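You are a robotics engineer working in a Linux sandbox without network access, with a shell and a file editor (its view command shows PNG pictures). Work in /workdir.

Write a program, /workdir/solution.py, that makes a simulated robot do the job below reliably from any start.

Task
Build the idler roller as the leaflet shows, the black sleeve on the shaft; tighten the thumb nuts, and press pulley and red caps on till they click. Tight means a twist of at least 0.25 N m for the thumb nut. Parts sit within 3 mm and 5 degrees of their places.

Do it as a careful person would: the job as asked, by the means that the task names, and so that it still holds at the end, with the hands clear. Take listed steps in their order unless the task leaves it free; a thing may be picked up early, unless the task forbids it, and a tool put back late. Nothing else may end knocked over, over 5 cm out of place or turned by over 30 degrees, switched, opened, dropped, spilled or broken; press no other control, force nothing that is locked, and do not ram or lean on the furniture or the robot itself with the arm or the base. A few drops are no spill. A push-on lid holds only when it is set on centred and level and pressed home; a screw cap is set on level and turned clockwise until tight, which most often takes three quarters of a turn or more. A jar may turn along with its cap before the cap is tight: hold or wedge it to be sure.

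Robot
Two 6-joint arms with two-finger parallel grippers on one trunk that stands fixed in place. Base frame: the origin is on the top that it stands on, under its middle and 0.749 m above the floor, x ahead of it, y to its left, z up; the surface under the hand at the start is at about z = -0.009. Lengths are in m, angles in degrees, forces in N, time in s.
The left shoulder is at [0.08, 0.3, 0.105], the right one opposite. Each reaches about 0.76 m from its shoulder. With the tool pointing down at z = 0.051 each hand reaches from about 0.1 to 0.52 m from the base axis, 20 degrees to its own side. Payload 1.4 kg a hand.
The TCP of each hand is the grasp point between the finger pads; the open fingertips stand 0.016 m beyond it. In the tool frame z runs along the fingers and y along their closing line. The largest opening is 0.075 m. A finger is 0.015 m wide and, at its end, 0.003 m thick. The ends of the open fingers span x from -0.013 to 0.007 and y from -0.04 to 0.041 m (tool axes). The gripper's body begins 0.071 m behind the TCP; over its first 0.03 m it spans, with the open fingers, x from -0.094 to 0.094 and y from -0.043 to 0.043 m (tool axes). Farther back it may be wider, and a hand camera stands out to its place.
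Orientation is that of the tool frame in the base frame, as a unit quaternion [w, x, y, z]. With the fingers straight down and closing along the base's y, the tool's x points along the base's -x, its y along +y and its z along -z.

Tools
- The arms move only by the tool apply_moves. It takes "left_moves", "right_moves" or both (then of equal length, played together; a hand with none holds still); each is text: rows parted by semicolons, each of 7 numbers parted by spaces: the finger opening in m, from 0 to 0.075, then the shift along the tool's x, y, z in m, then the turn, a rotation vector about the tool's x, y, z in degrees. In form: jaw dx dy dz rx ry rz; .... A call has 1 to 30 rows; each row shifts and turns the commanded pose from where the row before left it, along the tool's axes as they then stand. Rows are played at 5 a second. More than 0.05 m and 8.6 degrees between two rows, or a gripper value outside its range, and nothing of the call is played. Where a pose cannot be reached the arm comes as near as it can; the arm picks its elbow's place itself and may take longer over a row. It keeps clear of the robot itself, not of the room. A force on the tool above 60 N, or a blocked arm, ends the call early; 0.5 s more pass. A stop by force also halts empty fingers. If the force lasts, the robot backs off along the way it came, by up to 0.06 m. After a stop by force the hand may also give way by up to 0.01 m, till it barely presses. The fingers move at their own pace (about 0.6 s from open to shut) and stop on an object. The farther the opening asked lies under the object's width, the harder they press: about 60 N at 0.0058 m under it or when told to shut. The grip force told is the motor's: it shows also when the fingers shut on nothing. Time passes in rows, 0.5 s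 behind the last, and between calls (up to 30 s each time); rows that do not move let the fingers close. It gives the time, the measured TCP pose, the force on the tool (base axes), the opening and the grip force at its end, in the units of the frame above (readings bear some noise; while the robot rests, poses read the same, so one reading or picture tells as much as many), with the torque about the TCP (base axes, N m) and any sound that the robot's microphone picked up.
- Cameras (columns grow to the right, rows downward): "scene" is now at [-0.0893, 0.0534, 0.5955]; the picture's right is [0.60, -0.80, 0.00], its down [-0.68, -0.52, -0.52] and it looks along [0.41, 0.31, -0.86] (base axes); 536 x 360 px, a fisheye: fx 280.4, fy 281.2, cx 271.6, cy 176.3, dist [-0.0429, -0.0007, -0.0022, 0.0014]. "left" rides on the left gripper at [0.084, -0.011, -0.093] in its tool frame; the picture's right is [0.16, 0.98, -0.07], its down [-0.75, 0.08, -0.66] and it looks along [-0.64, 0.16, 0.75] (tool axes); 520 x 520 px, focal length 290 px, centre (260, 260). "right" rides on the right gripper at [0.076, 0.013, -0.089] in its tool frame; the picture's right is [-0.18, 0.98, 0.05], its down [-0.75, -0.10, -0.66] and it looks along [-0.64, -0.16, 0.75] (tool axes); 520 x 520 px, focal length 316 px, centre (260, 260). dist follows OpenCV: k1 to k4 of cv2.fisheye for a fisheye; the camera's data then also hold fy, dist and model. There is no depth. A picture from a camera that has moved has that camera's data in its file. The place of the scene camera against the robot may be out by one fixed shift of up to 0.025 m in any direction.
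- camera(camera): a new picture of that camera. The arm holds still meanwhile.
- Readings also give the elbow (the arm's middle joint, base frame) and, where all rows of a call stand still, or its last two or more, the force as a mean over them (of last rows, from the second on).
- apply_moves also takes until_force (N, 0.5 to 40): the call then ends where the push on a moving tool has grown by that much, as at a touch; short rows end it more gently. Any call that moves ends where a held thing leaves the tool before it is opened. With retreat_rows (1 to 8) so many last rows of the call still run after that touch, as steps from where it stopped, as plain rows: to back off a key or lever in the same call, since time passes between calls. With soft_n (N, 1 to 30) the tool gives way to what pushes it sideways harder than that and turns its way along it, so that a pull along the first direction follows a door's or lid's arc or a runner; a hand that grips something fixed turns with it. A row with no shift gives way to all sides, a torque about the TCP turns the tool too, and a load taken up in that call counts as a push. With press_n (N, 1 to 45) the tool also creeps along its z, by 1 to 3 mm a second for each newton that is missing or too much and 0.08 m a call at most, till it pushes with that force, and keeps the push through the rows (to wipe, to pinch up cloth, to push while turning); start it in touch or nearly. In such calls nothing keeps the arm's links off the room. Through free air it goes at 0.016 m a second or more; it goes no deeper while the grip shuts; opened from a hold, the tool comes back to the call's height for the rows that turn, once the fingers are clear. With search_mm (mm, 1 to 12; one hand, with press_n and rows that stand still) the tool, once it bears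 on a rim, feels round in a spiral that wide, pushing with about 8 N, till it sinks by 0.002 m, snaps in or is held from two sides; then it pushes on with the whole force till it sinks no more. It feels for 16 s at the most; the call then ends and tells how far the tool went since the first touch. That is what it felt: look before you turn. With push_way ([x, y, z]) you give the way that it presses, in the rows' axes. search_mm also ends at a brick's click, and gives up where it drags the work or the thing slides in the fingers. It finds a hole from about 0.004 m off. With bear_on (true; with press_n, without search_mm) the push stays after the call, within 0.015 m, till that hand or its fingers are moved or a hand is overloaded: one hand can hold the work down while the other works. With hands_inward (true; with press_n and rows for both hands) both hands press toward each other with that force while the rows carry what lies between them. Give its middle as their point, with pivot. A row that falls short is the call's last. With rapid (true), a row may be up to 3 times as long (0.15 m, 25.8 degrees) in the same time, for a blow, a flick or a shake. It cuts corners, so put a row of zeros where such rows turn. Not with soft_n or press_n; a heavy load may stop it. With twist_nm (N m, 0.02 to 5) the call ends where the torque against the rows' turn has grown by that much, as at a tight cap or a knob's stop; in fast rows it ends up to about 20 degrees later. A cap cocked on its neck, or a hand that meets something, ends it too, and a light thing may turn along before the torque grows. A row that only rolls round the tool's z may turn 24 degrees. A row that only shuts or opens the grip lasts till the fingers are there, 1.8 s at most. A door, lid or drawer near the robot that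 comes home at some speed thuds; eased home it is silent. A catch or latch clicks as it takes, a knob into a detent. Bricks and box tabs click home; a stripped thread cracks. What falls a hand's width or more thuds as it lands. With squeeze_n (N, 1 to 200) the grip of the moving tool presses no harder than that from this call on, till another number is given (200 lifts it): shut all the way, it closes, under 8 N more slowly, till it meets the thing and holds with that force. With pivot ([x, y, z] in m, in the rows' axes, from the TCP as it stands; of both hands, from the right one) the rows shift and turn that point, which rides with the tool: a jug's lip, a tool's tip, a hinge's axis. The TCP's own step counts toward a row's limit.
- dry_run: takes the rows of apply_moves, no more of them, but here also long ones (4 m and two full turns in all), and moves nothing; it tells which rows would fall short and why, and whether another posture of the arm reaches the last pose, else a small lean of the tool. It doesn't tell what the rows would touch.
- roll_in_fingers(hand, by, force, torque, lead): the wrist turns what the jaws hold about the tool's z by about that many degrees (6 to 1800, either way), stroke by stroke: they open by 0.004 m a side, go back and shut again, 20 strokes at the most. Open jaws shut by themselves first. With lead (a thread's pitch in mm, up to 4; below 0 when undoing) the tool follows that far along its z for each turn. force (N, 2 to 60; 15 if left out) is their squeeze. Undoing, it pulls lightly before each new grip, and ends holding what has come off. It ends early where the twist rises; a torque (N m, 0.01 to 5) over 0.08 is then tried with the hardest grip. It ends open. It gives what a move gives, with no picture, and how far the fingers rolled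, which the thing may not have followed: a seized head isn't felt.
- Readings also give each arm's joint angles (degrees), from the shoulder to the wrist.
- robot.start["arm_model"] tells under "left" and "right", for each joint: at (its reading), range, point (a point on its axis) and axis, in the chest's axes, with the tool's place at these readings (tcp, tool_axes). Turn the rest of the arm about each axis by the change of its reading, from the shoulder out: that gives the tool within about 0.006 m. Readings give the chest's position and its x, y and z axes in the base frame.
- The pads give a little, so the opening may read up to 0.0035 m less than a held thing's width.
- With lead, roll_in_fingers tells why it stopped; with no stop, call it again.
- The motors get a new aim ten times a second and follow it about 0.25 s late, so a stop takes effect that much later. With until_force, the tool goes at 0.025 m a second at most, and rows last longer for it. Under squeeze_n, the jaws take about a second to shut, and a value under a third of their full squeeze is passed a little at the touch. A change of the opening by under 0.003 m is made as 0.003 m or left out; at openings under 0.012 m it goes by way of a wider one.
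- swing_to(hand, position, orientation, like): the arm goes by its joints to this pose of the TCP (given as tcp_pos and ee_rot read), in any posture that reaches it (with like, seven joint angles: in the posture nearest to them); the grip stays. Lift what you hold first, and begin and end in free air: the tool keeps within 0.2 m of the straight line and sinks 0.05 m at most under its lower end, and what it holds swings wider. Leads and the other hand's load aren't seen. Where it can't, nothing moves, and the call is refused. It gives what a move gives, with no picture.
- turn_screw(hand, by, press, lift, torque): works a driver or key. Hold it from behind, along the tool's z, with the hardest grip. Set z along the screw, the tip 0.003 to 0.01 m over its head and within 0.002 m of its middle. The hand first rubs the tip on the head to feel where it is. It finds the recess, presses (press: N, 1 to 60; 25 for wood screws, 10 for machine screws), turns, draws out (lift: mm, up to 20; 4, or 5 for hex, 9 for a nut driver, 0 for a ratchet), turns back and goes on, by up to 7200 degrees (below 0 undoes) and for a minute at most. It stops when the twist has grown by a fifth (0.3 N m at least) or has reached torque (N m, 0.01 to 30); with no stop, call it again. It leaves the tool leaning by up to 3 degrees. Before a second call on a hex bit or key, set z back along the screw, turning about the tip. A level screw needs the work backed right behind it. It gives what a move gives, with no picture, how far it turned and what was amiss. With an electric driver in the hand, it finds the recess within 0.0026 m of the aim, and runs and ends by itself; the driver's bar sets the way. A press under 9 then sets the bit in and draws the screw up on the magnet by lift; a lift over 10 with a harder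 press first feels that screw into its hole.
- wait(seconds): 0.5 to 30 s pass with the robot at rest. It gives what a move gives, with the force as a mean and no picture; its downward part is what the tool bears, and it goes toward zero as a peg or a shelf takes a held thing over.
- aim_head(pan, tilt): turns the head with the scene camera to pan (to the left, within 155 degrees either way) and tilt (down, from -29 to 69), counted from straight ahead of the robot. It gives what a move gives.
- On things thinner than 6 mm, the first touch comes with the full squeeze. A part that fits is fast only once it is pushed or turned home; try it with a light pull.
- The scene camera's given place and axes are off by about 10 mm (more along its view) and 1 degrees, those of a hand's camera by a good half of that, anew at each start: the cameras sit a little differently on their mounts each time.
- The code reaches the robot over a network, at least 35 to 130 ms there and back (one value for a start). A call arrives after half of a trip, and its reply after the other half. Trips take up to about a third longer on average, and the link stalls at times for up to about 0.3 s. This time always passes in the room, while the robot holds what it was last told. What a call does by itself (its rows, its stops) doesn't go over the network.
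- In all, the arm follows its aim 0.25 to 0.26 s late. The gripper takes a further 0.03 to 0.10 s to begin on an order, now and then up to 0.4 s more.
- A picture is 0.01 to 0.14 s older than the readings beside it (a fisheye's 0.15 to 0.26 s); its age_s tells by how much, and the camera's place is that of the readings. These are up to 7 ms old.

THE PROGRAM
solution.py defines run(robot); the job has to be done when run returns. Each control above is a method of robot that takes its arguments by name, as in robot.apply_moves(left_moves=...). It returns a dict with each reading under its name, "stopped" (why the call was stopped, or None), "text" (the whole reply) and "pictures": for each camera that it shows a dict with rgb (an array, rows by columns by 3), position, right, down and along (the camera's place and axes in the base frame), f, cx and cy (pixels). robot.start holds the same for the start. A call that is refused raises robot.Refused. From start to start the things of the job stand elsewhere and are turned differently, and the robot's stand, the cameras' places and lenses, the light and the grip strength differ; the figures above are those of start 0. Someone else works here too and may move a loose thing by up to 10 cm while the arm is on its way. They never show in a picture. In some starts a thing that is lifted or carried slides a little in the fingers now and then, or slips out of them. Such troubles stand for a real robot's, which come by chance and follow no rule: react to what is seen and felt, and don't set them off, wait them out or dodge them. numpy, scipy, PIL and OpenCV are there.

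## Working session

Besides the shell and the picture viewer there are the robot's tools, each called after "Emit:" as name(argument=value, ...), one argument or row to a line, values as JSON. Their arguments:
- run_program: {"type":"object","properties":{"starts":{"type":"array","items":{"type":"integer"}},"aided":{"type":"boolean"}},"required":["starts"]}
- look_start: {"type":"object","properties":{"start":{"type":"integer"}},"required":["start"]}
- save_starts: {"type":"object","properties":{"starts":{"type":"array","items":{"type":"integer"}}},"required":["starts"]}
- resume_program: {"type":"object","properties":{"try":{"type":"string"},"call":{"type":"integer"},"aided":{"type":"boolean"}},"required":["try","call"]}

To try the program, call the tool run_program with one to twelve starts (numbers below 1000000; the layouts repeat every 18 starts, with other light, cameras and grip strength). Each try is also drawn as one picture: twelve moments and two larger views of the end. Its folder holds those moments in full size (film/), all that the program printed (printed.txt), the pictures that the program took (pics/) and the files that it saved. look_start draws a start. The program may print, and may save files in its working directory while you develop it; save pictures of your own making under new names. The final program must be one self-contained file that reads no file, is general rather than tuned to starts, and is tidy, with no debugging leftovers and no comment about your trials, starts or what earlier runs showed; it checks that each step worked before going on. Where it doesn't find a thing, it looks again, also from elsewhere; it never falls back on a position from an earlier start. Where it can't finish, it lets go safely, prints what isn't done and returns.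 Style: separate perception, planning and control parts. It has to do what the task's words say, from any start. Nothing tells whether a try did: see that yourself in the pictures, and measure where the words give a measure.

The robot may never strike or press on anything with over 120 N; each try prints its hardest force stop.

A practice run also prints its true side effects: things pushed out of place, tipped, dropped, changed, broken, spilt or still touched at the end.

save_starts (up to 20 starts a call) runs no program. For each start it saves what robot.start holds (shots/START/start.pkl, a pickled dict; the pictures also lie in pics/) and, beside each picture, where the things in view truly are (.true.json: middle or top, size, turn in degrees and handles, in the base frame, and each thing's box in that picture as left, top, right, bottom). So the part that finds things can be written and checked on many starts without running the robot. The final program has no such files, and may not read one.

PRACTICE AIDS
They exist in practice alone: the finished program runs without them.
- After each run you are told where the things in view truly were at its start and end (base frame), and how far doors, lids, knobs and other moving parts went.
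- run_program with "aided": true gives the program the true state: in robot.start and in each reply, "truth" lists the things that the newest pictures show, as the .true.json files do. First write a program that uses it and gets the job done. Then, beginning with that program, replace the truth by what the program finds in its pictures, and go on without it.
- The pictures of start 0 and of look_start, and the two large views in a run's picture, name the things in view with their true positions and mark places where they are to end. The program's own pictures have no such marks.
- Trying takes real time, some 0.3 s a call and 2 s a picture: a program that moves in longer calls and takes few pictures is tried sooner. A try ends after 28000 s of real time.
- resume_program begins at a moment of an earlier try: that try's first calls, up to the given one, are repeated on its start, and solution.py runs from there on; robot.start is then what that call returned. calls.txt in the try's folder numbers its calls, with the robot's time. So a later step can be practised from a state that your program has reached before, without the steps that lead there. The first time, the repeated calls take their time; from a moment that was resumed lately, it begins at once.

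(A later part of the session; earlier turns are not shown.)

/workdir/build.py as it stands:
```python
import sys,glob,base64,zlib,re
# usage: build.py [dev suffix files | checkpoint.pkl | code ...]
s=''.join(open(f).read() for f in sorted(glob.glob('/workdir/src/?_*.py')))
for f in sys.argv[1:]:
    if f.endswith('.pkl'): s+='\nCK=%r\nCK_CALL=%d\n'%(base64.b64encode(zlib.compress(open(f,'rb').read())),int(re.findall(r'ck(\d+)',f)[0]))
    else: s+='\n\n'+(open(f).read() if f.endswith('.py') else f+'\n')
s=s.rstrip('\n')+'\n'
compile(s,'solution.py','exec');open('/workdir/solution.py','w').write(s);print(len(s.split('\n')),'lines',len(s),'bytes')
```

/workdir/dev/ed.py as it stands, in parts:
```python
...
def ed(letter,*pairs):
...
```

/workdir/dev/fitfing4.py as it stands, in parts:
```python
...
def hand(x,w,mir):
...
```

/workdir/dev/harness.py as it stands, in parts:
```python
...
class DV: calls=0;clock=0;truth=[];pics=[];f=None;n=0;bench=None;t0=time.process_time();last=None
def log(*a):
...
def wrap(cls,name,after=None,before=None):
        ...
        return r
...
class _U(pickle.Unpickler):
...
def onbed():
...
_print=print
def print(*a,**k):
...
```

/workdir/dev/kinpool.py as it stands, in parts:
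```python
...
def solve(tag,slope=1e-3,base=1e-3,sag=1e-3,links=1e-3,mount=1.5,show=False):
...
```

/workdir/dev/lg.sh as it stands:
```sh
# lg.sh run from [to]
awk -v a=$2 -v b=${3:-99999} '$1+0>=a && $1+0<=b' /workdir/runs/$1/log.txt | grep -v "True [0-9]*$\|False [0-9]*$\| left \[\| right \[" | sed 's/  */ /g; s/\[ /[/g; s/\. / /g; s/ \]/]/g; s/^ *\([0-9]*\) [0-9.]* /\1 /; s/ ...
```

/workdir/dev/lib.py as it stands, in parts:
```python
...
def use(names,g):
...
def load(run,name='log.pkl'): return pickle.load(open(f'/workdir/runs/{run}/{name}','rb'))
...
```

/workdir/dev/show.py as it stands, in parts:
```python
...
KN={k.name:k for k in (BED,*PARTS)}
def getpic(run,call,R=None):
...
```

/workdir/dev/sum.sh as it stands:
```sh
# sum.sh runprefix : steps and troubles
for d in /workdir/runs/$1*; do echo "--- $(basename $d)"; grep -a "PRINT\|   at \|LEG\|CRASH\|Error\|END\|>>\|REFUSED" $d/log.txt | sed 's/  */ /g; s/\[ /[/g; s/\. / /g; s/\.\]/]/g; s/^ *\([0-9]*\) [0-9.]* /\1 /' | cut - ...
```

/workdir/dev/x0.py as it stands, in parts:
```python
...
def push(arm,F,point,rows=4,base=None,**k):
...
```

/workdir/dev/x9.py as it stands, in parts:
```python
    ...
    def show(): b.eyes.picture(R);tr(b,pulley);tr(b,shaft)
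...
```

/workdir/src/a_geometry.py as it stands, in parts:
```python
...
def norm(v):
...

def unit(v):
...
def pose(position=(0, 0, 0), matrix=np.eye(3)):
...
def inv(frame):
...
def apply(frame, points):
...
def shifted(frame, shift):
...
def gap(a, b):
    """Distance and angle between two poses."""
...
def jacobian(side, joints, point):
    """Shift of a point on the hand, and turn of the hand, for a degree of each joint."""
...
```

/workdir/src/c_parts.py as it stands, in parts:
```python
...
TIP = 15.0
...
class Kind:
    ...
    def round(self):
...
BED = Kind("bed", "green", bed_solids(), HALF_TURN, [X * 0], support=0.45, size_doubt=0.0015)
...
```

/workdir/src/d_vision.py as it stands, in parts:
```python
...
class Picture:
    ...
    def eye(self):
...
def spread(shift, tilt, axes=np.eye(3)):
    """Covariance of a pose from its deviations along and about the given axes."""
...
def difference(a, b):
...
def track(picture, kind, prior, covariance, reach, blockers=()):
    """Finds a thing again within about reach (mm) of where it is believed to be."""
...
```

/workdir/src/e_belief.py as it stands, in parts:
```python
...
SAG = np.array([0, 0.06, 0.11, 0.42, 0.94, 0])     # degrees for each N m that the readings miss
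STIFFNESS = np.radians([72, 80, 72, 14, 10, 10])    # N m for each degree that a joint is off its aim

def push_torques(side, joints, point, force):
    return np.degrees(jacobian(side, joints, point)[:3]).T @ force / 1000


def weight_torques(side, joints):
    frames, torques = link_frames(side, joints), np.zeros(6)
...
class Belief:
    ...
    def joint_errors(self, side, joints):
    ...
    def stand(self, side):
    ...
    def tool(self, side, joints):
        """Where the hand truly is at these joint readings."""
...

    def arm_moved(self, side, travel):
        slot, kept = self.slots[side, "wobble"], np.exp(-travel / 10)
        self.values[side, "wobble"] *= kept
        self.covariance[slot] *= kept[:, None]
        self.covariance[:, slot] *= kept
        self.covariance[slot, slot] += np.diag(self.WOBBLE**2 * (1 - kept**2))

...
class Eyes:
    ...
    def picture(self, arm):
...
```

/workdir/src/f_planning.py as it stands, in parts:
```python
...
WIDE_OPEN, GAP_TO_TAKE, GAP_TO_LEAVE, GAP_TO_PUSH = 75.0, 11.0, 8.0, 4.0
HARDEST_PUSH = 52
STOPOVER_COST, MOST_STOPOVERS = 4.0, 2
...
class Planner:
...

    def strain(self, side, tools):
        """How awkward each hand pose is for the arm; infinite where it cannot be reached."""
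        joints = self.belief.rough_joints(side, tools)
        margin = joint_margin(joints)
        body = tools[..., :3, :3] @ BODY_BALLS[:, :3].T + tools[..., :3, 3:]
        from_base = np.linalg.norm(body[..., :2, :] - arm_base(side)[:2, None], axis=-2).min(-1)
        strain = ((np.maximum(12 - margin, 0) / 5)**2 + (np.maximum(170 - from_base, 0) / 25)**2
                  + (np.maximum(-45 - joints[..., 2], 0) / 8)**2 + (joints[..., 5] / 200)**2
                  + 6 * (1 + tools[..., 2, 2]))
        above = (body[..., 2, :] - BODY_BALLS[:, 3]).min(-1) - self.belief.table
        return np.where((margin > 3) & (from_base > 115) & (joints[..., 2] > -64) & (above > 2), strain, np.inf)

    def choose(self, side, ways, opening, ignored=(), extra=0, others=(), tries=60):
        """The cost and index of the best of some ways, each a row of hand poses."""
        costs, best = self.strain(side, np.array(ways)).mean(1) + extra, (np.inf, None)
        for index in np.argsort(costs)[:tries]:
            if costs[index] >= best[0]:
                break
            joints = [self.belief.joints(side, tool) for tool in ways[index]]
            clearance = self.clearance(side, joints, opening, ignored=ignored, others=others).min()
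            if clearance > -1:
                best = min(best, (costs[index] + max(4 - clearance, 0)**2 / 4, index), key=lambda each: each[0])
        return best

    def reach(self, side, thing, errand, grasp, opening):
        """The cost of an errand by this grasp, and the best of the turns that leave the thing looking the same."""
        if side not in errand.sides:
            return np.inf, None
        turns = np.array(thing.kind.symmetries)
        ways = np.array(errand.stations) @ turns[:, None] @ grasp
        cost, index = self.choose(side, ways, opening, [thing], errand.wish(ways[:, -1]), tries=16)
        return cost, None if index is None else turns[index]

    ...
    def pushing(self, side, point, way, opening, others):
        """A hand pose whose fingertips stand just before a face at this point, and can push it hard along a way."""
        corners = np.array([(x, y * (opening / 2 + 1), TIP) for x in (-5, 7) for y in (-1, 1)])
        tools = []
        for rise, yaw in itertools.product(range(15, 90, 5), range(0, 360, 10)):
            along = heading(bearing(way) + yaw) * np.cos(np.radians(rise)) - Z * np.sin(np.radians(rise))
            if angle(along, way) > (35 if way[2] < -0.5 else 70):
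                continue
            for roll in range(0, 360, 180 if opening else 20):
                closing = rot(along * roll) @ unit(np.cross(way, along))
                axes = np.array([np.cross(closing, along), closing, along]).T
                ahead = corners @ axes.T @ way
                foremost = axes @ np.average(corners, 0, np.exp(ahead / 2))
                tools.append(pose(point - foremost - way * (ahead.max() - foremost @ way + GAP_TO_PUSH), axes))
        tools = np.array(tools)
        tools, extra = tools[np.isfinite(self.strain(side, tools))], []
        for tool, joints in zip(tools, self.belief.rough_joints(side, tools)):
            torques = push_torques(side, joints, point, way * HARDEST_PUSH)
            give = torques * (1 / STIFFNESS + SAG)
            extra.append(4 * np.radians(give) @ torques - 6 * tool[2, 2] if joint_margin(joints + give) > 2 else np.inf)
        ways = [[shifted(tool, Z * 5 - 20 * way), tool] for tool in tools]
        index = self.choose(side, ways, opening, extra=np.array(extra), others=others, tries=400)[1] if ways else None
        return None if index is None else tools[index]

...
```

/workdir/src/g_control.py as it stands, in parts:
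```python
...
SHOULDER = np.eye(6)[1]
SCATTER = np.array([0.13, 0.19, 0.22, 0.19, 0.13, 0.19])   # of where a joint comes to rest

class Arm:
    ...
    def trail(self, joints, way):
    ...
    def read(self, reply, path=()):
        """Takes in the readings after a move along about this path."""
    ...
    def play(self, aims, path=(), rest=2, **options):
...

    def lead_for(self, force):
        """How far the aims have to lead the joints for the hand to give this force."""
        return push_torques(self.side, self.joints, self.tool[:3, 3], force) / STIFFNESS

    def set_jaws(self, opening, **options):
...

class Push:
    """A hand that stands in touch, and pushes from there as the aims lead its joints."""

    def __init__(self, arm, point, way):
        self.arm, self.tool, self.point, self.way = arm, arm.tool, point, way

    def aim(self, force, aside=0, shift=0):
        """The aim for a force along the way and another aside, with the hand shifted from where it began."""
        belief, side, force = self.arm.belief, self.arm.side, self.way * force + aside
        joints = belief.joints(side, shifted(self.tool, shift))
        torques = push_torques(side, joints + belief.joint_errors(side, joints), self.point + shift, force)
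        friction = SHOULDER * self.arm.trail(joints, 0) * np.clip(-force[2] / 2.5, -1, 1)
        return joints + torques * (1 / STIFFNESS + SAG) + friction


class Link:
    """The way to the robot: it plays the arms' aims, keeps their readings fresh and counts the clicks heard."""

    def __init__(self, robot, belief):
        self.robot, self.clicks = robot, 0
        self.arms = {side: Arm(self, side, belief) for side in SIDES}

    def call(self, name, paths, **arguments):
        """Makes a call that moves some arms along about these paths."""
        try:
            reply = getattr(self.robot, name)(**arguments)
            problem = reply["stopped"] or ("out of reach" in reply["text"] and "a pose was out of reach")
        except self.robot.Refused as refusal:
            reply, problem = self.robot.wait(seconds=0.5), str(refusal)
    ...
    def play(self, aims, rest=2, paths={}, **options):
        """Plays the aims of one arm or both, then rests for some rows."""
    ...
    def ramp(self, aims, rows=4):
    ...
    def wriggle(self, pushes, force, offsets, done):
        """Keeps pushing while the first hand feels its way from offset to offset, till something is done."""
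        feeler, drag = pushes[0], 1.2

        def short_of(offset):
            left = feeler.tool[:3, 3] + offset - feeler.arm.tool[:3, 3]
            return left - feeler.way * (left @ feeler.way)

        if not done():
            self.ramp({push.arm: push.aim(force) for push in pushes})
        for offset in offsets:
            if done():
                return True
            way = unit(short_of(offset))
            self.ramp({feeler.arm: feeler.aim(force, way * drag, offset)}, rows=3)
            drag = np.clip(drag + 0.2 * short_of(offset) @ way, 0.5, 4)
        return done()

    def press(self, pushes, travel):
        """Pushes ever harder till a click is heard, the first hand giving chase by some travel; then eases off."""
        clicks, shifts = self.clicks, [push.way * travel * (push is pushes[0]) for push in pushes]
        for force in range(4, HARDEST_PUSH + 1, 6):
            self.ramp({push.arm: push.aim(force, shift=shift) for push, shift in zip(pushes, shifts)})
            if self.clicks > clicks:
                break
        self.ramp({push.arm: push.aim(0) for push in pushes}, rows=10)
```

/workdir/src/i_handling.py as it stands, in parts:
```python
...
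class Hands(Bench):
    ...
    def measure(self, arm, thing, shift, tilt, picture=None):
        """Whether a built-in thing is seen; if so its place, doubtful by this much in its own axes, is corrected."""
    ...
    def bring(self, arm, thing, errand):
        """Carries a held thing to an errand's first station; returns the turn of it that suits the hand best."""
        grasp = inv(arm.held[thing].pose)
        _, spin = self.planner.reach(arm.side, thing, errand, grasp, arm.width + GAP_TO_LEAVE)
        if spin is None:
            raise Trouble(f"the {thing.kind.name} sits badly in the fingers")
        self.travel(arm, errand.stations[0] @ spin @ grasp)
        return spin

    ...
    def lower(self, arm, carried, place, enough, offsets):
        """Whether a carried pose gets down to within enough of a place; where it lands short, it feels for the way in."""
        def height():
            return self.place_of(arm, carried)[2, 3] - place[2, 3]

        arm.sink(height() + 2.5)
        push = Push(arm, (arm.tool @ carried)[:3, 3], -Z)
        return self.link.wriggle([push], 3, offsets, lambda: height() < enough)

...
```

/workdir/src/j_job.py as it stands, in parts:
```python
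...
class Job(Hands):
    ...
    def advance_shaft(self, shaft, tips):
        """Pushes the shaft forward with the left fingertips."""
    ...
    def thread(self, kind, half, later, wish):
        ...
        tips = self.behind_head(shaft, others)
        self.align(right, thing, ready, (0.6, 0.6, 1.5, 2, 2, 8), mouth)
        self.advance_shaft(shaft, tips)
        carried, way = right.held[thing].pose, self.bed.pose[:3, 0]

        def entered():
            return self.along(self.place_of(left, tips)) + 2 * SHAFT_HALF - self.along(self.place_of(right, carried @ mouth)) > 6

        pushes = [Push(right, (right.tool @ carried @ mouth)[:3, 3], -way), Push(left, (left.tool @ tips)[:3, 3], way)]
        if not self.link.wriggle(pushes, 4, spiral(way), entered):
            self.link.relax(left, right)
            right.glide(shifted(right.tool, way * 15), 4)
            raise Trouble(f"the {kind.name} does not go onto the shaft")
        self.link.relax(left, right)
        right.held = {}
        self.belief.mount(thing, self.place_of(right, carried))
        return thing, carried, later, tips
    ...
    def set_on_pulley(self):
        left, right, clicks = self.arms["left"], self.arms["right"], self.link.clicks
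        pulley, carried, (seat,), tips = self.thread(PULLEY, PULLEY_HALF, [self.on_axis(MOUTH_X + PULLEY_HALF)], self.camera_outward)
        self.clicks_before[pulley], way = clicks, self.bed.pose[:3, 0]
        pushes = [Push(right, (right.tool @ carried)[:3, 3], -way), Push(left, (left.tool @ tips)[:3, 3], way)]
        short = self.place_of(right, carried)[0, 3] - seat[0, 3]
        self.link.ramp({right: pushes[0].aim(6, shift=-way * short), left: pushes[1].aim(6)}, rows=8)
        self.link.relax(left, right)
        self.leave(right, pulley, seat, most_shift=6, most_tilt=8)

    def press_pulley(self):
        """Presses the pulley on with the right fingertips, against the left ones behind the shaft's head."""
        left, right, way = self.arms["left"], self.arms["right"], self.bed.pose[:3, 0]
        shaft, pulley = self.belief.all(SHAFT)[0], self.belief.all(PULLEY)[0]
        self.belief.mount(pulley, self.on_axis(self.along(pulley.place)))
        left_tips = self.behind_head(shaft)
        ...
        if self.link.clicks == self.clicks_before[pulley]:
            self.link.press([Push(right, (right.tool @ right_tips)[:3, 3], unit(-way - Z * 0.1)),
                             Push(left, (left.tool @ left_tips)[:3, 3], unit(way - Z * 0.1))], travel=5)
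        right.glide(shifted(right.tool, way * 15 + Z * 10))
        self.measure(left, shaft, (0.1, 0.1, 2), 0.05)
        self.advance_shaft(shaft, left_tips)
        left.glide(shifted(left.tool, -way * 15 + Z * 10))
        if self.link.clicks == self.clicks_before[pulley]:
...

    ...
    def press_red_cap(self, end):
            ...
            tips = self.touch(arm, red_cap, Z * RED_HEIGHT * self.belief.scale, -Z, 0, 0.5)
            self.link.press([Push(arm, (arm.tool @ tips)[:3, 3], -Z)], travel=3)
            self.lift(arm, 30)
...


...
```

```bash
cd /workdir && cat > /tmp/a.py <<'E'
exec(open('dev/lib.py').read());use('abcdefghij',globals());exec(open('dev/harness.py').read())
import pickle
P=pickle.load(open('runs/041_start11/pics.pkl','rb'))+pickle.load(open('runs/042_start11/pics.pkl','rb'))
for p in P:
    DV.truth=p['truth'];_print(p['call'],p['side'],round(p['scale'],3),onbed(),DV.bedt['centre'],DV.bedt['yaw'])
_print([t for t in p['truth'] if 'shaft' in t['name']])
E
python /tmp/a.py; sh dev/lg.sh 041_start11 330
```

```text
333 left 0.952 she[-53.9  -0.1  27. ]/0 she[54.8 -0.2 27. ]/0 sha[ 5.1 -0.3 33. ]/90 sle[ 1.  -0.3 33. ]/90 pul[80.5 -0.9 33. ]/90 [0.368, -0.191, 0.022] 105.0
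335 left 0.952 she[-53.9  -0.1  27. ]/0 she[54.8 -0.2 27. ]/0 sha[ 5.1 -0.3 33. ]/90 sle[ 1.  -0.3 33. ]/90 pul[80.5 -0.9 33. ]/90 [0.368, -0.191, 0.022] 105.0
337 left 0.952 she[-53.9  -0.1  27. ]/0 she[54.8 -0.2 27. ]/0 sha[ 5.1 -0.3 33. ]/90 sle[ 1.  -0.3 33. ]/90 pul[80.5 -0.9 33. ]/90 [0.368, -0.191, 0.022] 105.0
345 right 0.952 she[-53.9  -0.1  27. ]/0 she[54.8 -0.2 27. ]/0 sha[ 5.1 -0.3 33. ]/90 sle[ 1.  -0.3 33. ]/90 pul[80.5 -0.9 33. ]/90 [0.368, -0.191, 0.022] 105.0
347 right 0.952 she[-53.9  -0.1  27. ]/0 she[54.8 -0.2 27. ]/0 sha[ 5.1 -0.3 33. ]/90 sle[ 1.  -0.3 33. ]/90 pul[80.5 -0.9 33. ]/90 [0.368, -0.191, 0.022] 105.0
349 right 0.952 she[-53.9  -0.1  27. ]/0 she[54.8 -0.2 27. ]/0 sha[ 5.1 -0.3 33. ]/90 sle[ 1.  -0.3 33. ]/90 pul[80.5 -0.9 33. ]/90 [0.368, -0.191, 0.022] 105.0
351 left 0.952 she[-53.9  -0.1  27. ]/0 she[54.8 -0.2 27. ]/0 sha[ 5.1 -0.3 33. ]/90 sle[ 1.  -0.3 33. ]/90 pul[80.5 -0.9 33. ]/90 [0.368, -0.191, 0.022] 105.0
353 left 0.952 she[-53.9  -0.1  27. ]/0 she[54.8 -0.2 27. ]/0 sha[ 5.1 -0.3 33. ]/90 sle[ 1.  -0.3 33. ]/90 pul[80.5 -0.9 33. ]/89 [0.368, -0.191, 0.022] 105.0
355 left 0.952 she[-53.9  -0.1  27. ]/0 she[54.8 -0.2 27. ]/0 sha[ 5.1 -0.3 33. ]/90 sle[ 1.  -0.3 33. ]/90 pul[80.5 -0.9 33. ]/90 [0.368, -0.191, 0.022] 105.0
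357 left 0.952 she[-53.9  -0.1  27. ]/0 she[54.8 -0.2 27. ]/0 sha[ 5.1 -0.3 33. ]/90 sle[ 1.  -0.3 33. ]/90 pul[80.5 -0.9 33. ]/90 [0.368, -0.191, 0.022] 105.0
359 left 0.952 she[-53.9  -0.1  27. ]/0 she[54.8 -0.2 27. ]/0 sha[ 5.1 -0.3 33. ]/90 sle[ 1.  -0.3 33. ]/90 pul[80.5 -0.9 33. ]/90 [0.368, -0.191, 0.022] 105.0
361 left 0.952 she[-53.9  -0.1  27. ]/0 she[53.9  0.1 27. ]/0 sha[ 1.9 -0.5 34. ]/90 sle[-1.2 -0.7 34. ]/90 pul[75.4 -0.5 34. ]/90 [0.366, -0.187, 0.022] 105.0
[{'name': 'idler shaft', 'centre': [0.366, -0.189, 0.027], 'size': [0.021, 0.021, 0.159], 'yaw': -164.0, 'tilt': 90, 'foot_top_z': [0.014, 0.04]}]
333 bed s0.73 v0.71 [0.2 -0.3 0.7 -0 0.1 -0.1] m1
333 shaft s0.77 v0.20 [1 -1.6 -1.4 -0 -0 0] m1
333 measure True shaft [2.3 0 33.3]
333 TRUTH shaft [5.1 -0.3 33] -165.0 90 belief [2.3 0 33.3]
335 bed s0.76 v0.67 [-0 0.1 -0.2 0 0.1 -0.1] m0
335 shaft s0.67 v0.18 [0.5 -1 -0.6 -0 -0 0.1] m0
335 measure True shaft [1.4 -0 33.3]
335 TRUTH shaft [5.1 -0.3 33] -165.0 90 belief [1.4 -0 33.3]
337 bed s0.72 v0.67 [-0.2 -0.1 -0.3 0 0.1 -0] m0
337 shaft s0.60 v0.16 [-0.9 1.9 0.9 0 0 0] m0
337 measure True shaft [2.1 -0 33.3]
337 TRUTH shaft [5.1 -0.3 33] -165.0 90 belief [2.1 -0 33.3]
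340 settle True 3 [0.8 0.6 0.5 -0.3 0.2 0.1]
343 settle True 3 [0.2 -0.3 -0.1 -0.2 -0 -1.1]
345 bed s0.79 v0.43 [-0.2 -1.5 -0.3 -0 0.2 0.1] m2
345 pulley s0.92 v1.00 [-0.1 0.6 -0.6 -0.2 -0 0.1] m1
345 measure True pulley [80.5 -0 33.3]
345 TRUTH pulley [80.5 -0.9 33] 15.0 90 belief [80.5 -0 33.3]
347 bed s0.75 v0.42 [0.3 -0.1 0.3 -0.2 -0.2 0.1] m2
347 pulley s0.89 v1.00 [0.2 0.2 -0.8 -0.2 -0 0] m2
347 measure True pulley [80.5 0 33.3]
347 TRUTH pulley [80.5 -0.9 33] 15.0 90 belief [80.5 0 33.3]
349 bed s0.77 v0.43 [-0.5 0.1 -0 -0.2 -0.1 0] m3
349 pulley s0.95 v1.00 [0.2 -0.1 -0.4 0 0 -0] m1
349 measure True pulley [80.6 0 33.3]
349 TRUTH pulley [80.5 -0.9 33] 15.0 90 belief [80.6 0 33.3]
350 settle True 1 [-0.8 -0.1 0.7 -0 -0.2 -0.4]
350 == CHECKPOINT ready cpu 2.7
350 END cpu 2.7
```

```bash
cd /workdir && cat > dev/truehand.py <<'E'
# truehand.py run : hand pose against the bed by vision, for each picture
import sys;A=sys.argv[1:];__name__='x'
exec(open('/workdir/dev/show.py').read())
R=load(A[0],'pics.pkl');first={}
for r in R:
    if 'side' not in r or len(A)>1 and not int(A[1])<=r['call']<=int(A[2]): continue
    P,r=getpic(A[0],r['call'],R);bed=[t for n,t in r['things'] if n=='bed'][0]
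    bl=[(KN[n].shape,t) for n,t in r['things'] if n!='bed' and gap(t,bed)[0]<120]
    f=track(P,BED,bed,spread(8,4),25,bl);T=inv(f.pose)@r['tool'];U=inv(bed)@r['tool']
    T0,U0,q0=first.setdefault(r['side'],(T,U,r['joints']))
    d=np.linalg.solve(jacobian(r['side'],q0,r['tool'][:3,3]),difference(bed@T,bed@T0))
    print(r['call'],r['side'],'%.2f'%f.support,'tip',apply(T,[1,0,TIP]).round(1),'believed',apply(U,[1,0,TIP]).round(1),'true dq',d.round(1),'read',(r['joints']-q0).round(1))
E
python dev/truehand.py 042_start11
```

```text
351 left 0.75 tip [-77.2  -4.8  33.9] believed [-77.3  -3.4  34. ] true dq [ 0. -0.  0.  0.  0.  0.] read [0. 0. 0. 0. 0. 0.]
353 left 0.73 tip [-77.2  -4.8  34. ] believed [-77.1  -3.3  34.3] true dq [-0. -0. -0.  0.  0. -0.] read [ 0.   0.  -0.1  0.   0.   0. ]
355 left 0.76 tip [-77.3  -4.6  33.8] believed [-76.8  -2.7  34. ] true dq [-0.  -0.1 -0.1  0.5  0.3 -0.2] read [-0.  -0.  -0.1  0.   0.2  0. ]
357 left 0.77 tip [-77.   -3.3  32.1] believed [-75.6  -1.1  32.3] true dq [-0.  -0.1 -0.1  0.5  0.9 -0.2] read [-0.1 -0.  -0.2  0.   1.1  0. ]
359 left 0.75 tip [-77.3  -2.2  30.2] believed [-75.2   0.2  30.5] true dq [ 0.  -0.1 -0.1  0.9  1.6 -0.1] read [-0.1 -0.  -0.2  0.3  2.   0.1]
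361 left 0.78 tip [-68.5  11.3  19.7] believed [-70.3  12.   21.8] true dq [-0.4  0.7 -1.7  1.3  7.2  0.1] read [-0.3 -0.  -0.7  0.3  7.1  0.2]
```

```bash
cd /workdir && cat > /tmp/a.py <<'E'
exec(open('dev/lib.py').read());use('abcdefghij',globals());exec(open('dev/harness.py').read())
DV.robot=None
b=_U(open('runs/041_start11/ck0350.pkl','rb')).load();B=b.belief
for s,t in (('left',b.lt),('right',b.rt)):
    a=b.arms[s];q=a.joints+B.joint_errors(s,a.joints);p=(a.tool@t)[:3,3];R=b.bed.pose[:3,:3];S=B.stand(s)
    _print(t[:3,3],apply(inv(S),p)-p,B.joint_errors(s,a.joints));_print(np.degrees(R.T@jacobian(s,q,p)[:3]).round());_print(np.degrees(R.T@S[:3,:3]@jacobian(s,q,apply(inv(S),p))[:3]).round())
E
python /tmp/a.py
```

```text
[-4.64 -0.45 15.5 ] [ 2.19 -0.09 -8.92] [-0.24  1.43  0.11  0.82  1.11  2.  ]
[[-163.  -59. -210.  -95.   43.   21.]
 [ 479.  -47. -168.  -76.  118.    2.]
 [   0. -456. -277.  -72. -133.   36.]]
[[-166.  -63. -215. -101.   38.   15.]
 [ 479.  -40. -166.  -79.  128.   -5.]
 [  12. -460. -285.  -77. -128.   34.]]
[ 6.98 -0.   15.03] [-5.4   0.59 -2.82] [-0.33  0.81 -0.16  2.74  1.02  1.44]
[[-318.  -43. -179. -112.  -91.   -5.]
 [  65.  -61. -254. -158.   94.  -48.]
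 [  -0. -277. -158.   66.  128.   -8.]]
[[-313.  -43. -180. -114.  -95.    0.]
 [  63.  -61. -254. -161.   95.  -48.]
 [  -2. -273. -156.   69.  128.  -11.]]
```

```bash
cd /workdir && cat > dev/x2.py <<'E'
def main(b):
    left, right, way = b.arms["left"], b.arms["right"], b.bed.pose[:3, 0]
    P=[Push(right,(right.tool@b.rt)[:3,3],-way),Push(left,(left.tool@b.lt)[:3,3],way)]
    base=left.joints;b.eyes.picture(left)
    def rep(t):
        log(t,'aim',(left.aim-base).round(1),'got',(left.joints-base).round(1),left.moment)
    F=18
    b.link.ramp({p.arm:p.aim(F,shift=p.way*2*(p is P[0])) for p in P});rep('18')
    for k in range(3):
        left.play([left.aim],rest=14);rep('wait')
    a=left.aim.copy()
    for d in (-1,-2,-3,-4,-5,-6):
        left.play([a+np.eye(6)[4]*d],rest=3);rep(d)
        if (left.joints-base)[4]<-1: break
    b.eyes.picture(left);log(onbed()[-82:])
    raise Stop
E
python build.py dev/harness.py dev/x2.py runs/041_start11/ck0350.pkl
```

```text
2701 lines 380132 bytes
```

Emit:
resume_program(
  try="041_start11",
  call=350,
  aided=true,
)

```text
start 11: the program ran to its end; ended at 578 s after 11 calls; force stops 0; side effects: idler shaft is still touched; idler pulley is still touched; picture: runs/043_start11/film.png
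truly, at the start (base frame, m): bearing bed middle [0.368, -0.191, 0.022], turned 105.0 degrees; bearing shell middle [0.245, 0.204, 0.004], turned 93.0 degrees; bearing shell middle [0.248, 0.148, 0.004], turned 93.0 degrees; bearing shell middle [0.23, 0.098, 0.004], turned 165.0 degrees; bearing shell middle [0.27, 0.039, 0.004], turned -131.0 degrees; idler shaft middle [0.4, 0.13, 0.011], turned 3.0 degrees; roller sleeve middle [0.331, 0.173, 0.016], turned 3.0 degrees; bearing cap middle [0.398, -0.428, 0.009], turned -141.0 degrees; bearing cap middle [0.357, -0.486, 0.009], turned -72.0 degrees; belt pulley middle [0.336, 0.068, 0.016], turned 3.0 degrees; nipple cap middle [0.352, -0.543, 0.003], turned 15.0 degrees; thumb nut middle [0.292, -0.431, 0.006], turned -119.0 degrees; thumb nut middle [0.274, -0.467, 0.006], turned 35.0 degrees; nipple cap middle [0.39, -0.573, 0.003], turned -32.0 degrees; thumb nut middle [0.286, -0.508, 0.006], turned 105.0 degrees; thumb nut middle [0.288, -0.554, 0.006], turned -41.0 degrees
truly, at the end (base frame, m): bearing bed middle [0.368, -0.191, 0.022], turned 105.0 degrees; bearing shell middle [0.354, -0.139, 0.02], turned -75.0 degrees; bearing shell middle [0.382, -0.244, 0.02], turned -75.0 degrees; bearing shell middle [0.231, 0.098, 0.004], turned 165.0 degrees; bearing shell middle [0.271, 0.039, 0.004], turned -131.0 degrees; idler shaft middle [0.368, -0.194, 0.026], turned -165.0 degrees; roller sleeve middle [0.367, -0.191, 0.026], turned -165.0 degrees; bearing cap middle [0.398, -0.428, 0.009], turned -141.0 degrees; bearing cap middle [0.357, -0.486, 0.009], turned -72.0 degrees; belt pulley middle [0.388, -0.267, 0.026], turned 11.0 degrees; nipple cap middle [0.352, -0.543, 0.003], turned 15.0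 degrees; thumb nut middle [0.292, -0.431, 0.006], turned -119.0 degrees; thumb nut middle [0.274, -0.467, 0.006], turned 35.0 degrees; nipple cap middle [0.39, -0.573, 0.003], turned -32.0 degrees; thumb nut middle [0.286, -0.508, 0.006], turned 105.0 degrees; thumb nut middle [0.288, -0.554, 0.006], turned -41.0 degrees
```

```bash
cd /workdir && sh dev/lg.sh 043_start11 350
```

```text
352 ramp ('r', [89.6, 0.5, 31.6]) ('l', [-75.5, -0.8, 32.0]) [-5 15 -0.] [5 -16 -0.]
352 18 aim [-2.3 -0.8 -3.4 -7.7 5.2 2.1] got [-0.1 -0 -0.2 0.1 1.3 0] [0.04 -0.06 -0.04]
353 wait aim [-2.3 -0.8 -3.4 -7.7 5.2 2.1] got [-0.1 -0 -0.2 0.1 1.4 0] [0 -0.05 -0.02]
354 wait aim [-2.3 -0.8 -3.4 -7.7 5.2 2.1] got [-0.1 -0 -0.2 0.1 1.4 0] [0.04 -0.05 -0.01]
355 wait aim [-2.3 -0.8 -3.4 -7.7 5.2 2.1] got [-0.1 -0 -0.2 0.1 1.4 0] [0.05 -0.04 -0.06]
356 -1 aim [-2.3 -0.8 -3.4 -7.7 4.2 2.1] got [-0.1 -0 -0.2 0.1 1.4 0.1] [0.08 -0.06 -0.03]
357 -2 aim [-2.3 -0.8 -3.4 -7.7 3.2 2.1] got [-0.1 -0 -0.2 0.1 1.3 0.1] [0.1 -0.05 0.02]
358 -3 aim [-2.3 -0.8 -3.4 -7.7 2.2 2.1] got [-0.1 -0 -0.2 0.1 0.4 0.1] [0.14 -0.02 0.01]
359 -4 aim [-2.3 -0.8 -3.4 -7.7 1.2 2.1] got [-0.1 -0 -0.1 0 -0.8 0.2] [0.12 0.01 0.03]
360 -5 aim [-2.3 -0.8 -3.4 -7.7 0.2 2.1] got [-0.1 -0 -0.2 -0.1 -1.8 0.2] [0.07 -0.02 -0.01]
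361 -0.2 27]/0 sha[2.9 -0.8 33]/90 sle[-0.3 -1 33]/90 pul[78.6 -0.4 33]/90
361 END cpu 0.16
```

```bash
cd /workdir && cat dev/ed.py && cat > /tmp/e.py <<'E'
exec(open('dev/ed.py').read())
ed('g','''class Push:
    """A hand that stands in touch, and pushes from there as the aims lead its joints."""

    def __init__(self, arm, point, way):
        self.arm, self.tool, self.point, self.way = arm, arm.tool, point, way

    def aim(self, force, aside=0, shift=0):
        """The aim for a force along the way and another aside, with the hand shifted from where it began."""
        belief, side, force = self.arm.belief, self.arm.side, self.way * force + aside
        joints = belief.joints(side, shifted(self.tool, shift))
        torques = push_torques(side, joints + belief.joint_errors(side, joints), self.point + shift, force)
        friction = SHOULDER * self.arm.trail(joints, 0) * np.clip(-force[2] / 2.5, -1, 1)
        return joints + torques * (1 / STIFFNESS + SAG) + friction
''','''class Push:
    """A hand that stands in touch at a pose which it carries, and pushes as the aims lead its joints."""

    def __init__(self, arm, carried, way):
        self.arm, self.tool, self.carried, self.way = arm, arm.tool, carried, way
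        self.levers = arm.levers(carried)
        self.steering = np.zeros(3)     # force that keeps the hand from drifting

    @property
    def gone(self):
        return ((self.arm.tool - self.tool) @ self.carried)[:3, 3]

    @property
    def drift(self):
        return self.gone - self.way * (self.gone @ self.way)

    def aim(self, force, aside=0, shift=0):
        """The aim for a force along the way and another aside, with the hand shifted from where it began."""
        force = self.way * force + aside + self.steering
        joints = self.arm.belief.joints(self.arm.side, shifted(self.tool, shift))
        friction = SHOULDER * self.arm.trail(joints, 0) * np.clip(-force[2] / 2.5, -1, 1)
        return joints + force @ self.levers / STIFFNESS + friction

    def steer(self, shift, force):
        """Adds the force that shifts the hand by this much; the harder it pushes, the more easily it gives."""
        compliance = np.radians(self.levers / STIFFNESS) @ self.levers.T * 1000
        self.steering = self.steering + np.linalg.solve(compliance, shift) * (1 - force / BUCKLING_FORCE)
''',
'''    def lead_for(self, force):
        """How far the aims have to lead the joints for the hand to give this force."""
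        return push_torques(self.side, self.joints, self.tool[:3, 3], force) / STIFFNESS
''','''    def levers(self, carried=np.eye(4)):
        return self.belief.levers(self.side, self.joints, (self.tool @ carried)[:3, 3])

    def lead_for(self, force):
        """How far the aims have to lead the joints for the hand to give this force."""
        return force @ self.levers() / STIFFNESS
''',
'''        def short_of(offset):
            left = feeler.tool[:3, 3] + offset - feeler.arm.tool[:3, 3]
            return left - feeler.way * (left @ feeler.way)

''','',
'''        feeler, drag = pushes[0], 1.2

''','''        feeler, drag = pushes[0], 1.2
''',
'unit(short_of(offset))','unit(offset - feeler.drift)','0.2 * short_of(offset) @ way','0.2 * (offset - feeler.drift) @ way',
'''    def press(self, pushes, travel):
        """Pushes ever harder till a click is heard, the first hand giving chase by some travel; then eases off."""
        clicks, shifts = self.clicks, [push.way * travel * (push is pushes[0]) for push in pushes]
        for force in range(4, HARDEST_PUSH + 1, 6):
            self.ramp({push.arm: push.aim(force, shift=shift) for push, shift in zip(pushes, shifts)})
            if self.clicks > clicks:
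                break
        self.ramp({push.arm: push.aim(0) for push in pushes}, rows=10)
''','''    def press(self, push, *backing):
        """Pushes ever harder till a click is heard, then eases off. A backing hand stands its ground."""
        clicks, pushes = self.clicks, (push, *backing)
        for force in range(3, HARDEST_PUSH + 1, 3):
            self.ramp({each.arm: each.aim(force, shift=each.way * 3) for each in pushes}, rows=2)
            if self.clicks > clicks or max(norm(each.drift) for each in pushes) > 8:
                break
            push.steer(-push.drift, force)
            for each in backing:
                each.steer(each.way * (2 + force / 15) - each.gone, force)
        self.ramp({each.arm: each.aim(0, -each.steering) for each in pushes}, rows=10)
''',
'''SCATTER =''','''BUCKLING_FORCE = 70.0                                       # at which the wrist would give way sideways
SCATTER =''')
ed('e','''def push_torques(side, joints, point, force):
    return np.degrees(jacobian(side, joints, point)[:3]).T @ force / 1000


''','','''    def arm_moved(self''','''    def levers(self, side, joints, point):
        """The joints' torques (N m) for each newton of a force at this point of the hand."""
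        stand = self.stand(side)
        slopes = jacobian(side, joints + self.joint_errors(side, joints), apply(inv(stand), point))
        return np.degrees(stand[:3, :3] @ slopes[:3]) / 1000

    def arm_moved(self''')
ed('f','''            torques = push_torques(side, joints, point, way * HARDEST_PUSH)
            give = torques * (1 / STIFFNESS + SAG)
''','''            torques = HARDEST_PUSH * way @ self.belief.levers(side, joints, point)
            give = torques / STIFFNESS
''','HARDEST_PUSH = 52','HARDEST_PUSH = 51')
ed('i','Push(arm, (arm.tool @ carried)[:3, 3], -Z)','Push(arm, carried, -Z)')
ed('j','Push(right, (right.tool @ carried @ mouth)[:3, 3], -way), Push(left, (left.tool @ tips)[:3, 3], way)','Push(right, carried @ mouth, -way), Push(left, tips, way)',
'Push(right, (right.tool @ carried)[:3, 3], -way), Push(left, (left.tool @ tips)[:3, 3], way)','Push(right, carried, -way), Push(left, tips, way)',
'''[Push(right, (right.tool @ right_tips)[:3, 3], unit(-way - Z * 0.1)),
                             Push(left, (left.tool @ left_tips)[:3, 3], unit(way - Z * 0.1))], travel=5)''','Push(right, right_tips, -way), Push(left, left_tips, way))',
'[Push(arm, (arm.tool @ tips)[:3, 3], -Z)], travel=3)','Push(arm, tips, -Z))')
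E
python /tmp/e.py; cat > dev/x2.py <<'E'
wrap(Push,'steer',lambda r,s,*a:log('     steer',s.arm.side[0],(s.gone@s.arm.belief.bed.pose[:3,:3]).round(1),(s.steering@s.arm.belief.bed.pose[:3,:3]).round(1)))
def main(b):
    left, right, way = b.arms["left"], b.arms["right"], b.bed.pose[:3, 0]
    for k in range(2):
        b.link.press(Push(right,b.rt,-way),Push(left,b.lt,way))
        b.eyes.picture(left);log(onbed()[-82:],DV.bedt['centre'])
    raise Stop
E
python build.py dev/harness.py dev/x2.py runs/041_start11/ck0350.pkl
```

```text
import glob
def ed(letter,*pairs):
    p=glob.glob(f'/workdir/src/{letter}_*.py')[0] if len(letter)==1 else letter;s=open(p).read()
    for a,b in zip(pairs[::2],pairs[1::2]):
        assert s.count(a)==1,(s.count(a),a)
        s=s.replace(a,b)
    open(p,'w').write(s)
def redef(letter,text):
    """replace the def (function or method) with the same name and indent"""
    import re
    p=glob.glob(f'/workdir/src/{letter}_*.py')[0];s=open(p).read();text=text.strip('\n')
    ind,name=re.match(r'( *)def (\w+)',text).groups()
    m=list(re.finditer(rf'^{ind}def {name}\(.*\n(?:(?:{ind} .*)?\n)*',s,re.M));assert len(m)==1,(name,len(m));m=m[0]
    tail=len(m.group())-len(m.group().rstrip('\n'))
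    open(p,'w').write(s[:m.start()]+text+'\n'*tail+s[m.end():])
2709 lines 380563 bytes
```

Emit:
resume_program(
  try="041_start11",
  call=350,
  aided=true,
)

```text
start 11: the program ran to its end; ended at 601 s after 29 calls; force stops 0; side effects: idler shaft is still touched; idler pulley is still touched; picture: runs/044_start11/film.png
truly, at the start (base frame, m): bearing bed middle [0.368, -0.191, 0.022], turned 105.0 degrees; bearing shell middle [0.245, 0.204, 0.004], turned 93.0 degrees; bearing shell middle [0.248, 0.148, 0.004], turned 93.0 degrees; bearing shell middle [0.23, 0.098, 0.004], turned 165.0 degrees; bearing shell middle [0.27, 0.039, 0.004], turned -131.0 degrees; idler shaft middle [0.4, 0.13, 0.011], turned 3.0 degrees; roller sleeve middle [0.331, 0.173, 0.016], turned 3.0 degrees; bearing cap middle [0.398, -0.428, 0.009], turned -141.0 degrees; bearing cap middle [0.357, -0.486, 0.009], turned -72.0 degrees; belt pulley middle [0.336, 0.068, 0.016], turned 3.0 degrees; nipple cap middle [0.352, -0.543, 0.003], turned 15.0 degrees; thumb nut middle [0.292, -0.431, 0.006], turned -119.0 degrees; thumb nut middle [0.274, -0.467, 0.006], turned 35.0 degrees; nipple cap middle [0.39, -0.573, 0.003], turned -32.0 degrees; thumb nut middle [0.286, -0.508, 0.006], turned 105.0 degrees; thumb nut middle [0.288, -0.554, 0.006], turned -41.0 degrees
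truly, at the end (base frame, m): bearing bed middle [0.368, -0.191, 0.022], turned 105.0 degrees; bearing shell middle [0.354, -0.139, 0.02], turned -75.0 degrees; bearing shell middle [0.382, -0.243, 0.02], turned -75.0 degrees; bearing shell middle [0.231, 0.098, 0.004], turned 165.0 degrees; bearing shell middle [0.271, 0.039, 0.004], turned -131.0 degrees; idler shaft middle [0.369, -0.196, 0.027], turned -164.0 degrees; roller sleeve middle [0.368, -0.192, 0.026], turned -165.0 degrees; bearing cap middle [0.398, -0.428, 0.009], turned -141.0 degrees; bearing cap middle [0.357, -0.486, 0.009], turned -72.0 degrees; belt pulley middle [0.389, -0.267, 0.027], turned -8.0 degrees; nipple cap middle [0.352, -0.543, 0.003], turned 15.0 degrees; thumb nut middle [0.292, -0.431, 0.006], turned -119.0 degrees; thumb nut middle [0.274, -0.467, 0.006], turned 35.0 degrees; nipple cap middle [0.39, -0.573, 0.003], turned -32.0 degrees; thumb nut middle [0.286, -0.508, 0.006], turned 105.0 degrees; thumb nut middle [0.288, -0.554, 0.006], turned -41.0 degrees
blocked (hand on something outside); the commanded pose is now the measured one
```

```bash
cd /workdir && sh dev/lg.sh 044_start11 350 | sed "s/ramp ('r.*)//" | awk '/steer/{$1="";$2="";printf "%s",$0;next}{printf "\n%s",$0}'
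```

```text
351  [-3 4 1.] [2 -2 -0.]  r [-2 0.1 -0.1] [0 -0 0.]  l [0.3 0.2 0.4] [1.2 -0.2 -0.3]
352  [-6 8 1.] [2 -6 -0.]  r [-3.2 -0.2 0.1] [-0 0 -0.]  l [0.6 0.1 0.6] [2.2 -0.3 -0.7]
353  [-5 11 1.] [3 -7 0.]  r [-3.9 -0.4 0.1] [-0.1 0.2 -0.1]  l [1.2 0.5 0.3] [3 -0.4 -0.9]
354  [-5 14 1.] [4 -11 -0.]  r [-5 -0.6 -0.2] [-0.1 0.3 -0.1]  l [1.6 0.6 -0.4] [3.6 -0.6 -1]
355  [-6 16 1.] [4 -14 0.]  r [-5.8 -0.3 -0.3] [-0.1 0.3 -0]  l [2 1.9 -1.5] [4 -0.9 -0.9]
356  [-8 18 0.] [6 -16 1.]  r [-6.6 -0.1 -1] [0.1 0.2 0.3]  l [2.4 1.4 -1.2] [4.3 -1.1 -0.8]
357  [-9 23 0.] [3 -17 -0.]  r [-7.3 -0.1 -0.9] [0.2 0.1 0.6]  l [2.5 -1.6 -2.2] [4.4 -0.9 -0.6]
358  [-9 24 -0.] [6 -20 0.]  r [-8.3 -0.4 -1.1] [0.3 0.1 0.9]  l [2.7 -1.6 -2.2] [4.5 -0.7 -0.3]
359  [-9 25 -1.] [6 -22 -1.]  r [-8.9 -0.3 -1] [0.4 0 1.1]  l [3.1 -1.5 -2] [4.6 -0.5 -0.1]
360 >> apply_moves {} heard: snap
360  [-9 28 -0.] [9 -26 0.]
361  [-0 0 0.] [-1 1 -2.]
362 -0.2 27]/0 sha[5.1 -0.3 33]/90 sle[1 -0.3 33]/90 pul[79.6 -0.6 33]/90 [0.368, -0.191, 0.022]
363  [-3 4 0.] [3 -4 -0.]  r [-0.3 -0.4 -0.3] [0 0.1 0.1]  l [0.1 0.1 0.2] [1.2 -0.1 -0.3]
364  [-6 8 -0.] [3 -7 1.]  r [-0.8 -0.5 -0.4] [0 0.1 0.2]  l [0.5 0.4 0.9] [2.5 -0.3 -0.8]
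365  [-6 11 0.] [4 -10 -1.]  r [-1.5 -0.3 -1] [0.2 0.1 0.5]  l [0.7 0.6 0.4] [3.6 -0.5 -1.1]
366  [-6 14 1.] [2 -10 -0.]  r [-2.2 -0.1 -0.9] [0.3 -0 0.8]  l [1.3 1.6 -0.7] [4.3 -0.8 -1.2]
367  [-7 18 1.] [4 -13 -1.]  r [-3.1 -0.2 -1] [0.4 -0.1 1.2]  l [1.7 0.1 -2.2] [4.7 -0.9 -1]
368  [-9 19 0.] [5 -16 -1.]  r [-3.9 -0.3 -0.7] [0.5 -0.1 1.3]  l [1.8 0.1 -2.2] [5.1 -0.9 -0.8]
369  [-10 23 0.] [5 -18 0.]  r [-4.7 -0.2 -0.5] [0.5 -0.2 1.5]  l [2.2 0.1 -2.2] [5.4 -0.9 -0.6]
370  [-10 25 1.] [5 -20 -1.]  r [-5.3 -0.1 -0.5] [0.6 -0.2 1.6]  l [2.7 -1.3 -2.1] [5.5 -0.8 -0.4]
371  [-10 27 -1.] [6 -24 -1.]  r [-6 -0.3 -1.1] [0.7 -0.3 1.9]  l [2.9 -1.3 -2.1] [5.6 -0.6 -0.2]
372  [-9 30 -1.] [8 -26 0.]  r [-6.7 -0.2 -1] [0.8 -0.3 2.1]  l [3.4 -1.3 -1.5] [5.7 -0.5 -0.1]
373  [-12 33 -0.] [9 -29 -1.]  r [-8.3 -1.1 -1.1] [0.8 -0.2 2.3]  l [3.5 -1.3 -1.4] [5.8 -0.4 0]
374  [-12 36 -1.] [9 -31 -1.]  r [-9.3 -0.9 -0.2] [0.8 -0.1 2.2]  l [3.9 -1.3 -1] [5.8 -0.3 0.1]
375  [-13 37 -0.] [10 -33 -1.]  r [-10.1 -1 -0.3] [0.7 0 2.2]  l [4.2 -1.2 -1.1] [5.8 -0.2 0.2]
376  [-13 40 -1.] [11 -36 -1.]  r [-10.7 -0.8 -0.2] [0.7 0.1 2.2]  l [4.3 -1.2 -1] [5.8 -0.1 0.2]
377  [-14 42 -0.] [11 -38 -1.]  r [-11.4 -0.5 -0] [0.7 0.2 2.2]  l [4.5 -1.1 -0.9] [5.9 -0 0.3]
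378  [-14 45 -2.] [10 -41 0.]  r [-12.2 -0.4 0.2] [0.7 0.2 2.1]  l [4.9 -1.2 -0.6] [5.9 0.1 0.3]
379 >> apply_moves {} stops so far: 1 | stopped in row 4 (left hand): the arm was blocked (hand on something outside); the commanded pose is now the measured one
379 CRASH Traceback (most recent call last):
379 END cpu 0.5
```

```bash
cd /workdir && cat > /tmp/e.py <<'E'
exec(open('dev/ed.py').read())
ed('j','''        self.measure(left, shaft, (0.1, 0.1, 2), 0.05)
        self.advance_shaft(shaft, left_tips)
''','')
ed('f','def strain(self, side, tools):','def strain(self, side, tools, reserve=RESERVE):',
'''        return np.where((margin > 3) & (from_base > 115) & (joints[..., 2] > -64) & (above > 2), strain, np.inf)''',
'''        spare = np.min([margin, (from_base - 105) / 3, (joints[..., 2] + 69) / 2, above + 2], 0)
        return np.where(spare > reserve, strain, np.inf)''',
'extra=0, others=(), tries=60):','extra=0, others=(), tries=60, reserve=RESERVE):','self.strain(side, np.array(ways)).mean','self.strain(side, np.array(ways), reserve).mean',
'if clearance > -1:','if clearance > reserve - 5:','def reach(self, side, thing, errand, grasp, opening):','def reach(self, side, thing, errand, grasp, opening, reserve=RESERVE):',
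'tries=16)','tries=16, reserve=reserve)','HARDEST_PUSH = 51\n','HARDEST_PUSH = 51\nRESERVE = 4.0   # of reach and room, kept for a part that comes to sit a little off in the fingers\n')
ed('i','grasp, arm.width + GAP_TO_LEAVE)\n        if spin','grasp, arm.width + GAP_TO_LEAVE, reserve=0.5)\n        if spin')
E
python /tmp/e.py; python build.py dev/harness.py "ATTEMPTS=2;QUIT=1" runs/040_start11/ck0331.pkl
```

```text
2703 lines 379862 bytes
```

Emit:
resume_program(
  try="040_start11",
  call=331,
  aided=true,
)

```text
start 11: the program ran to its end; ended at 679 s after 90 calls; force stops 0; side effects: none; picture: runs/045_start11/film.png
truly, at the start (base frame, m): bearing bed middle [0.368, -0.191, 0.022], turned 105.0 degrees; bearing shell middle [0.245, 0.204, 0.004], turned 93.0 degrees; bearing shell middle [0.248, 0.148, 0.004], turned 93.0 degrees; bearing shell middle [0.23, 0.098, 0.004], turned 165.0 degrees; bearing shell middle [0.27, 0.039, 0.004], turned -131.0 degrees; idler shaft middle [0.4, 0.13, 0.011], turned 3.0 degrees; roller sleeve middle [0.331, 0.173, 0.016], turned 3.0 degrees; bearing cap middle [0.398, -0.428, 0.009], turned -141.0 degrees; bearing cap middle [0.357, -0.486, 0.009], turned -72.0 degrees; belt pulley middle [0.336, 0.068, 0.016], turned 3.0 degrees; nipple cap middle [0.352, -0.543, 0.003], turned 15.0 degrees; thumb nut middle [0.292, -0.431, 0.006], turned -119.0 degrees; thumb nut middle [0.274, -0.467, 0.006], turned 35.0 degrees; nipple cap middle [0.39, -0.573, 0.003], turned -32.0 degrees; thumb nut middle [0.286, -0.508, 0.006], turned 105.0 degrees; thumb nut middle [0.288, -0.554, 0.006], turned -41.0 degrees
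truly, at the end (base frame, m): bearing bed middle [0.368, -0.191, 0.022], turned 105.0 degrees; bearing shell middle [0.354, -0.139, 0.02], turned -75.0 degrees; bearing shell middle [0.231, 0.098, 0.004], turned 165.0 degrees; bearing shell middle [0.382, -0.244, 0.034], turned 105.0 degrees; idler shaft middle [0.369, -0.196, 0.027], turned -165.0 degrees; roller sleeve middle [0.368, -0.192, 0.026], turned -165.0 degrees; bearing cap middle [0.398, -0.428, 0.009], turned -141.0 degrees; bearing cap middle [0.357, -0.486, 0.009], turned -72.0 degrees; belt pulley middle [0.388, -0.268, 0.027], turned 15.0 degrees; thumb nut middle [0.292, -0.431, 0.006], turned -119.0 degrees; thumb nut middle [0.274, -0.467, 0.006], turned 35.0 degrees; thumb nut middle [0.286, -0.508, 0.006], turned 105.0 degrees; idler roller leaflet middle [0.592, -0.296, 0.126], turned -88.0 degrees; idler cap tray middle [0.33, -0.493, -0.001], turned -97.0 degrees; idler shaft tray middle [0.321, 0.124, 0.005], turned -86.0 degrees
```

```bash
cd /workdir && sh dev/sum.sh 045
```

```text
--- 045_start11
360 >> apply_moves {} heard: snap
363 LEG shell [264 38 6] left [27] [240 -60 -5]
389 LEG shell [241 -61 2] right [33] None
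412 LEG shell [224 97 6] left [27] [240 -60 -5]
415 PRINT Trouble with the left upper shell: the shell lies the other way round.
415 at take:2090 < fetch:2141 < lay_upper_shell:2454 < persist:2285
421 PRINT Trouble with the left upper shell: no hand can bring the shell to its place.
421 at first_leg:1446 < fetch:2139 < lay_upper_shell:2454 < persist:2285
421 END cpu 6.64
```

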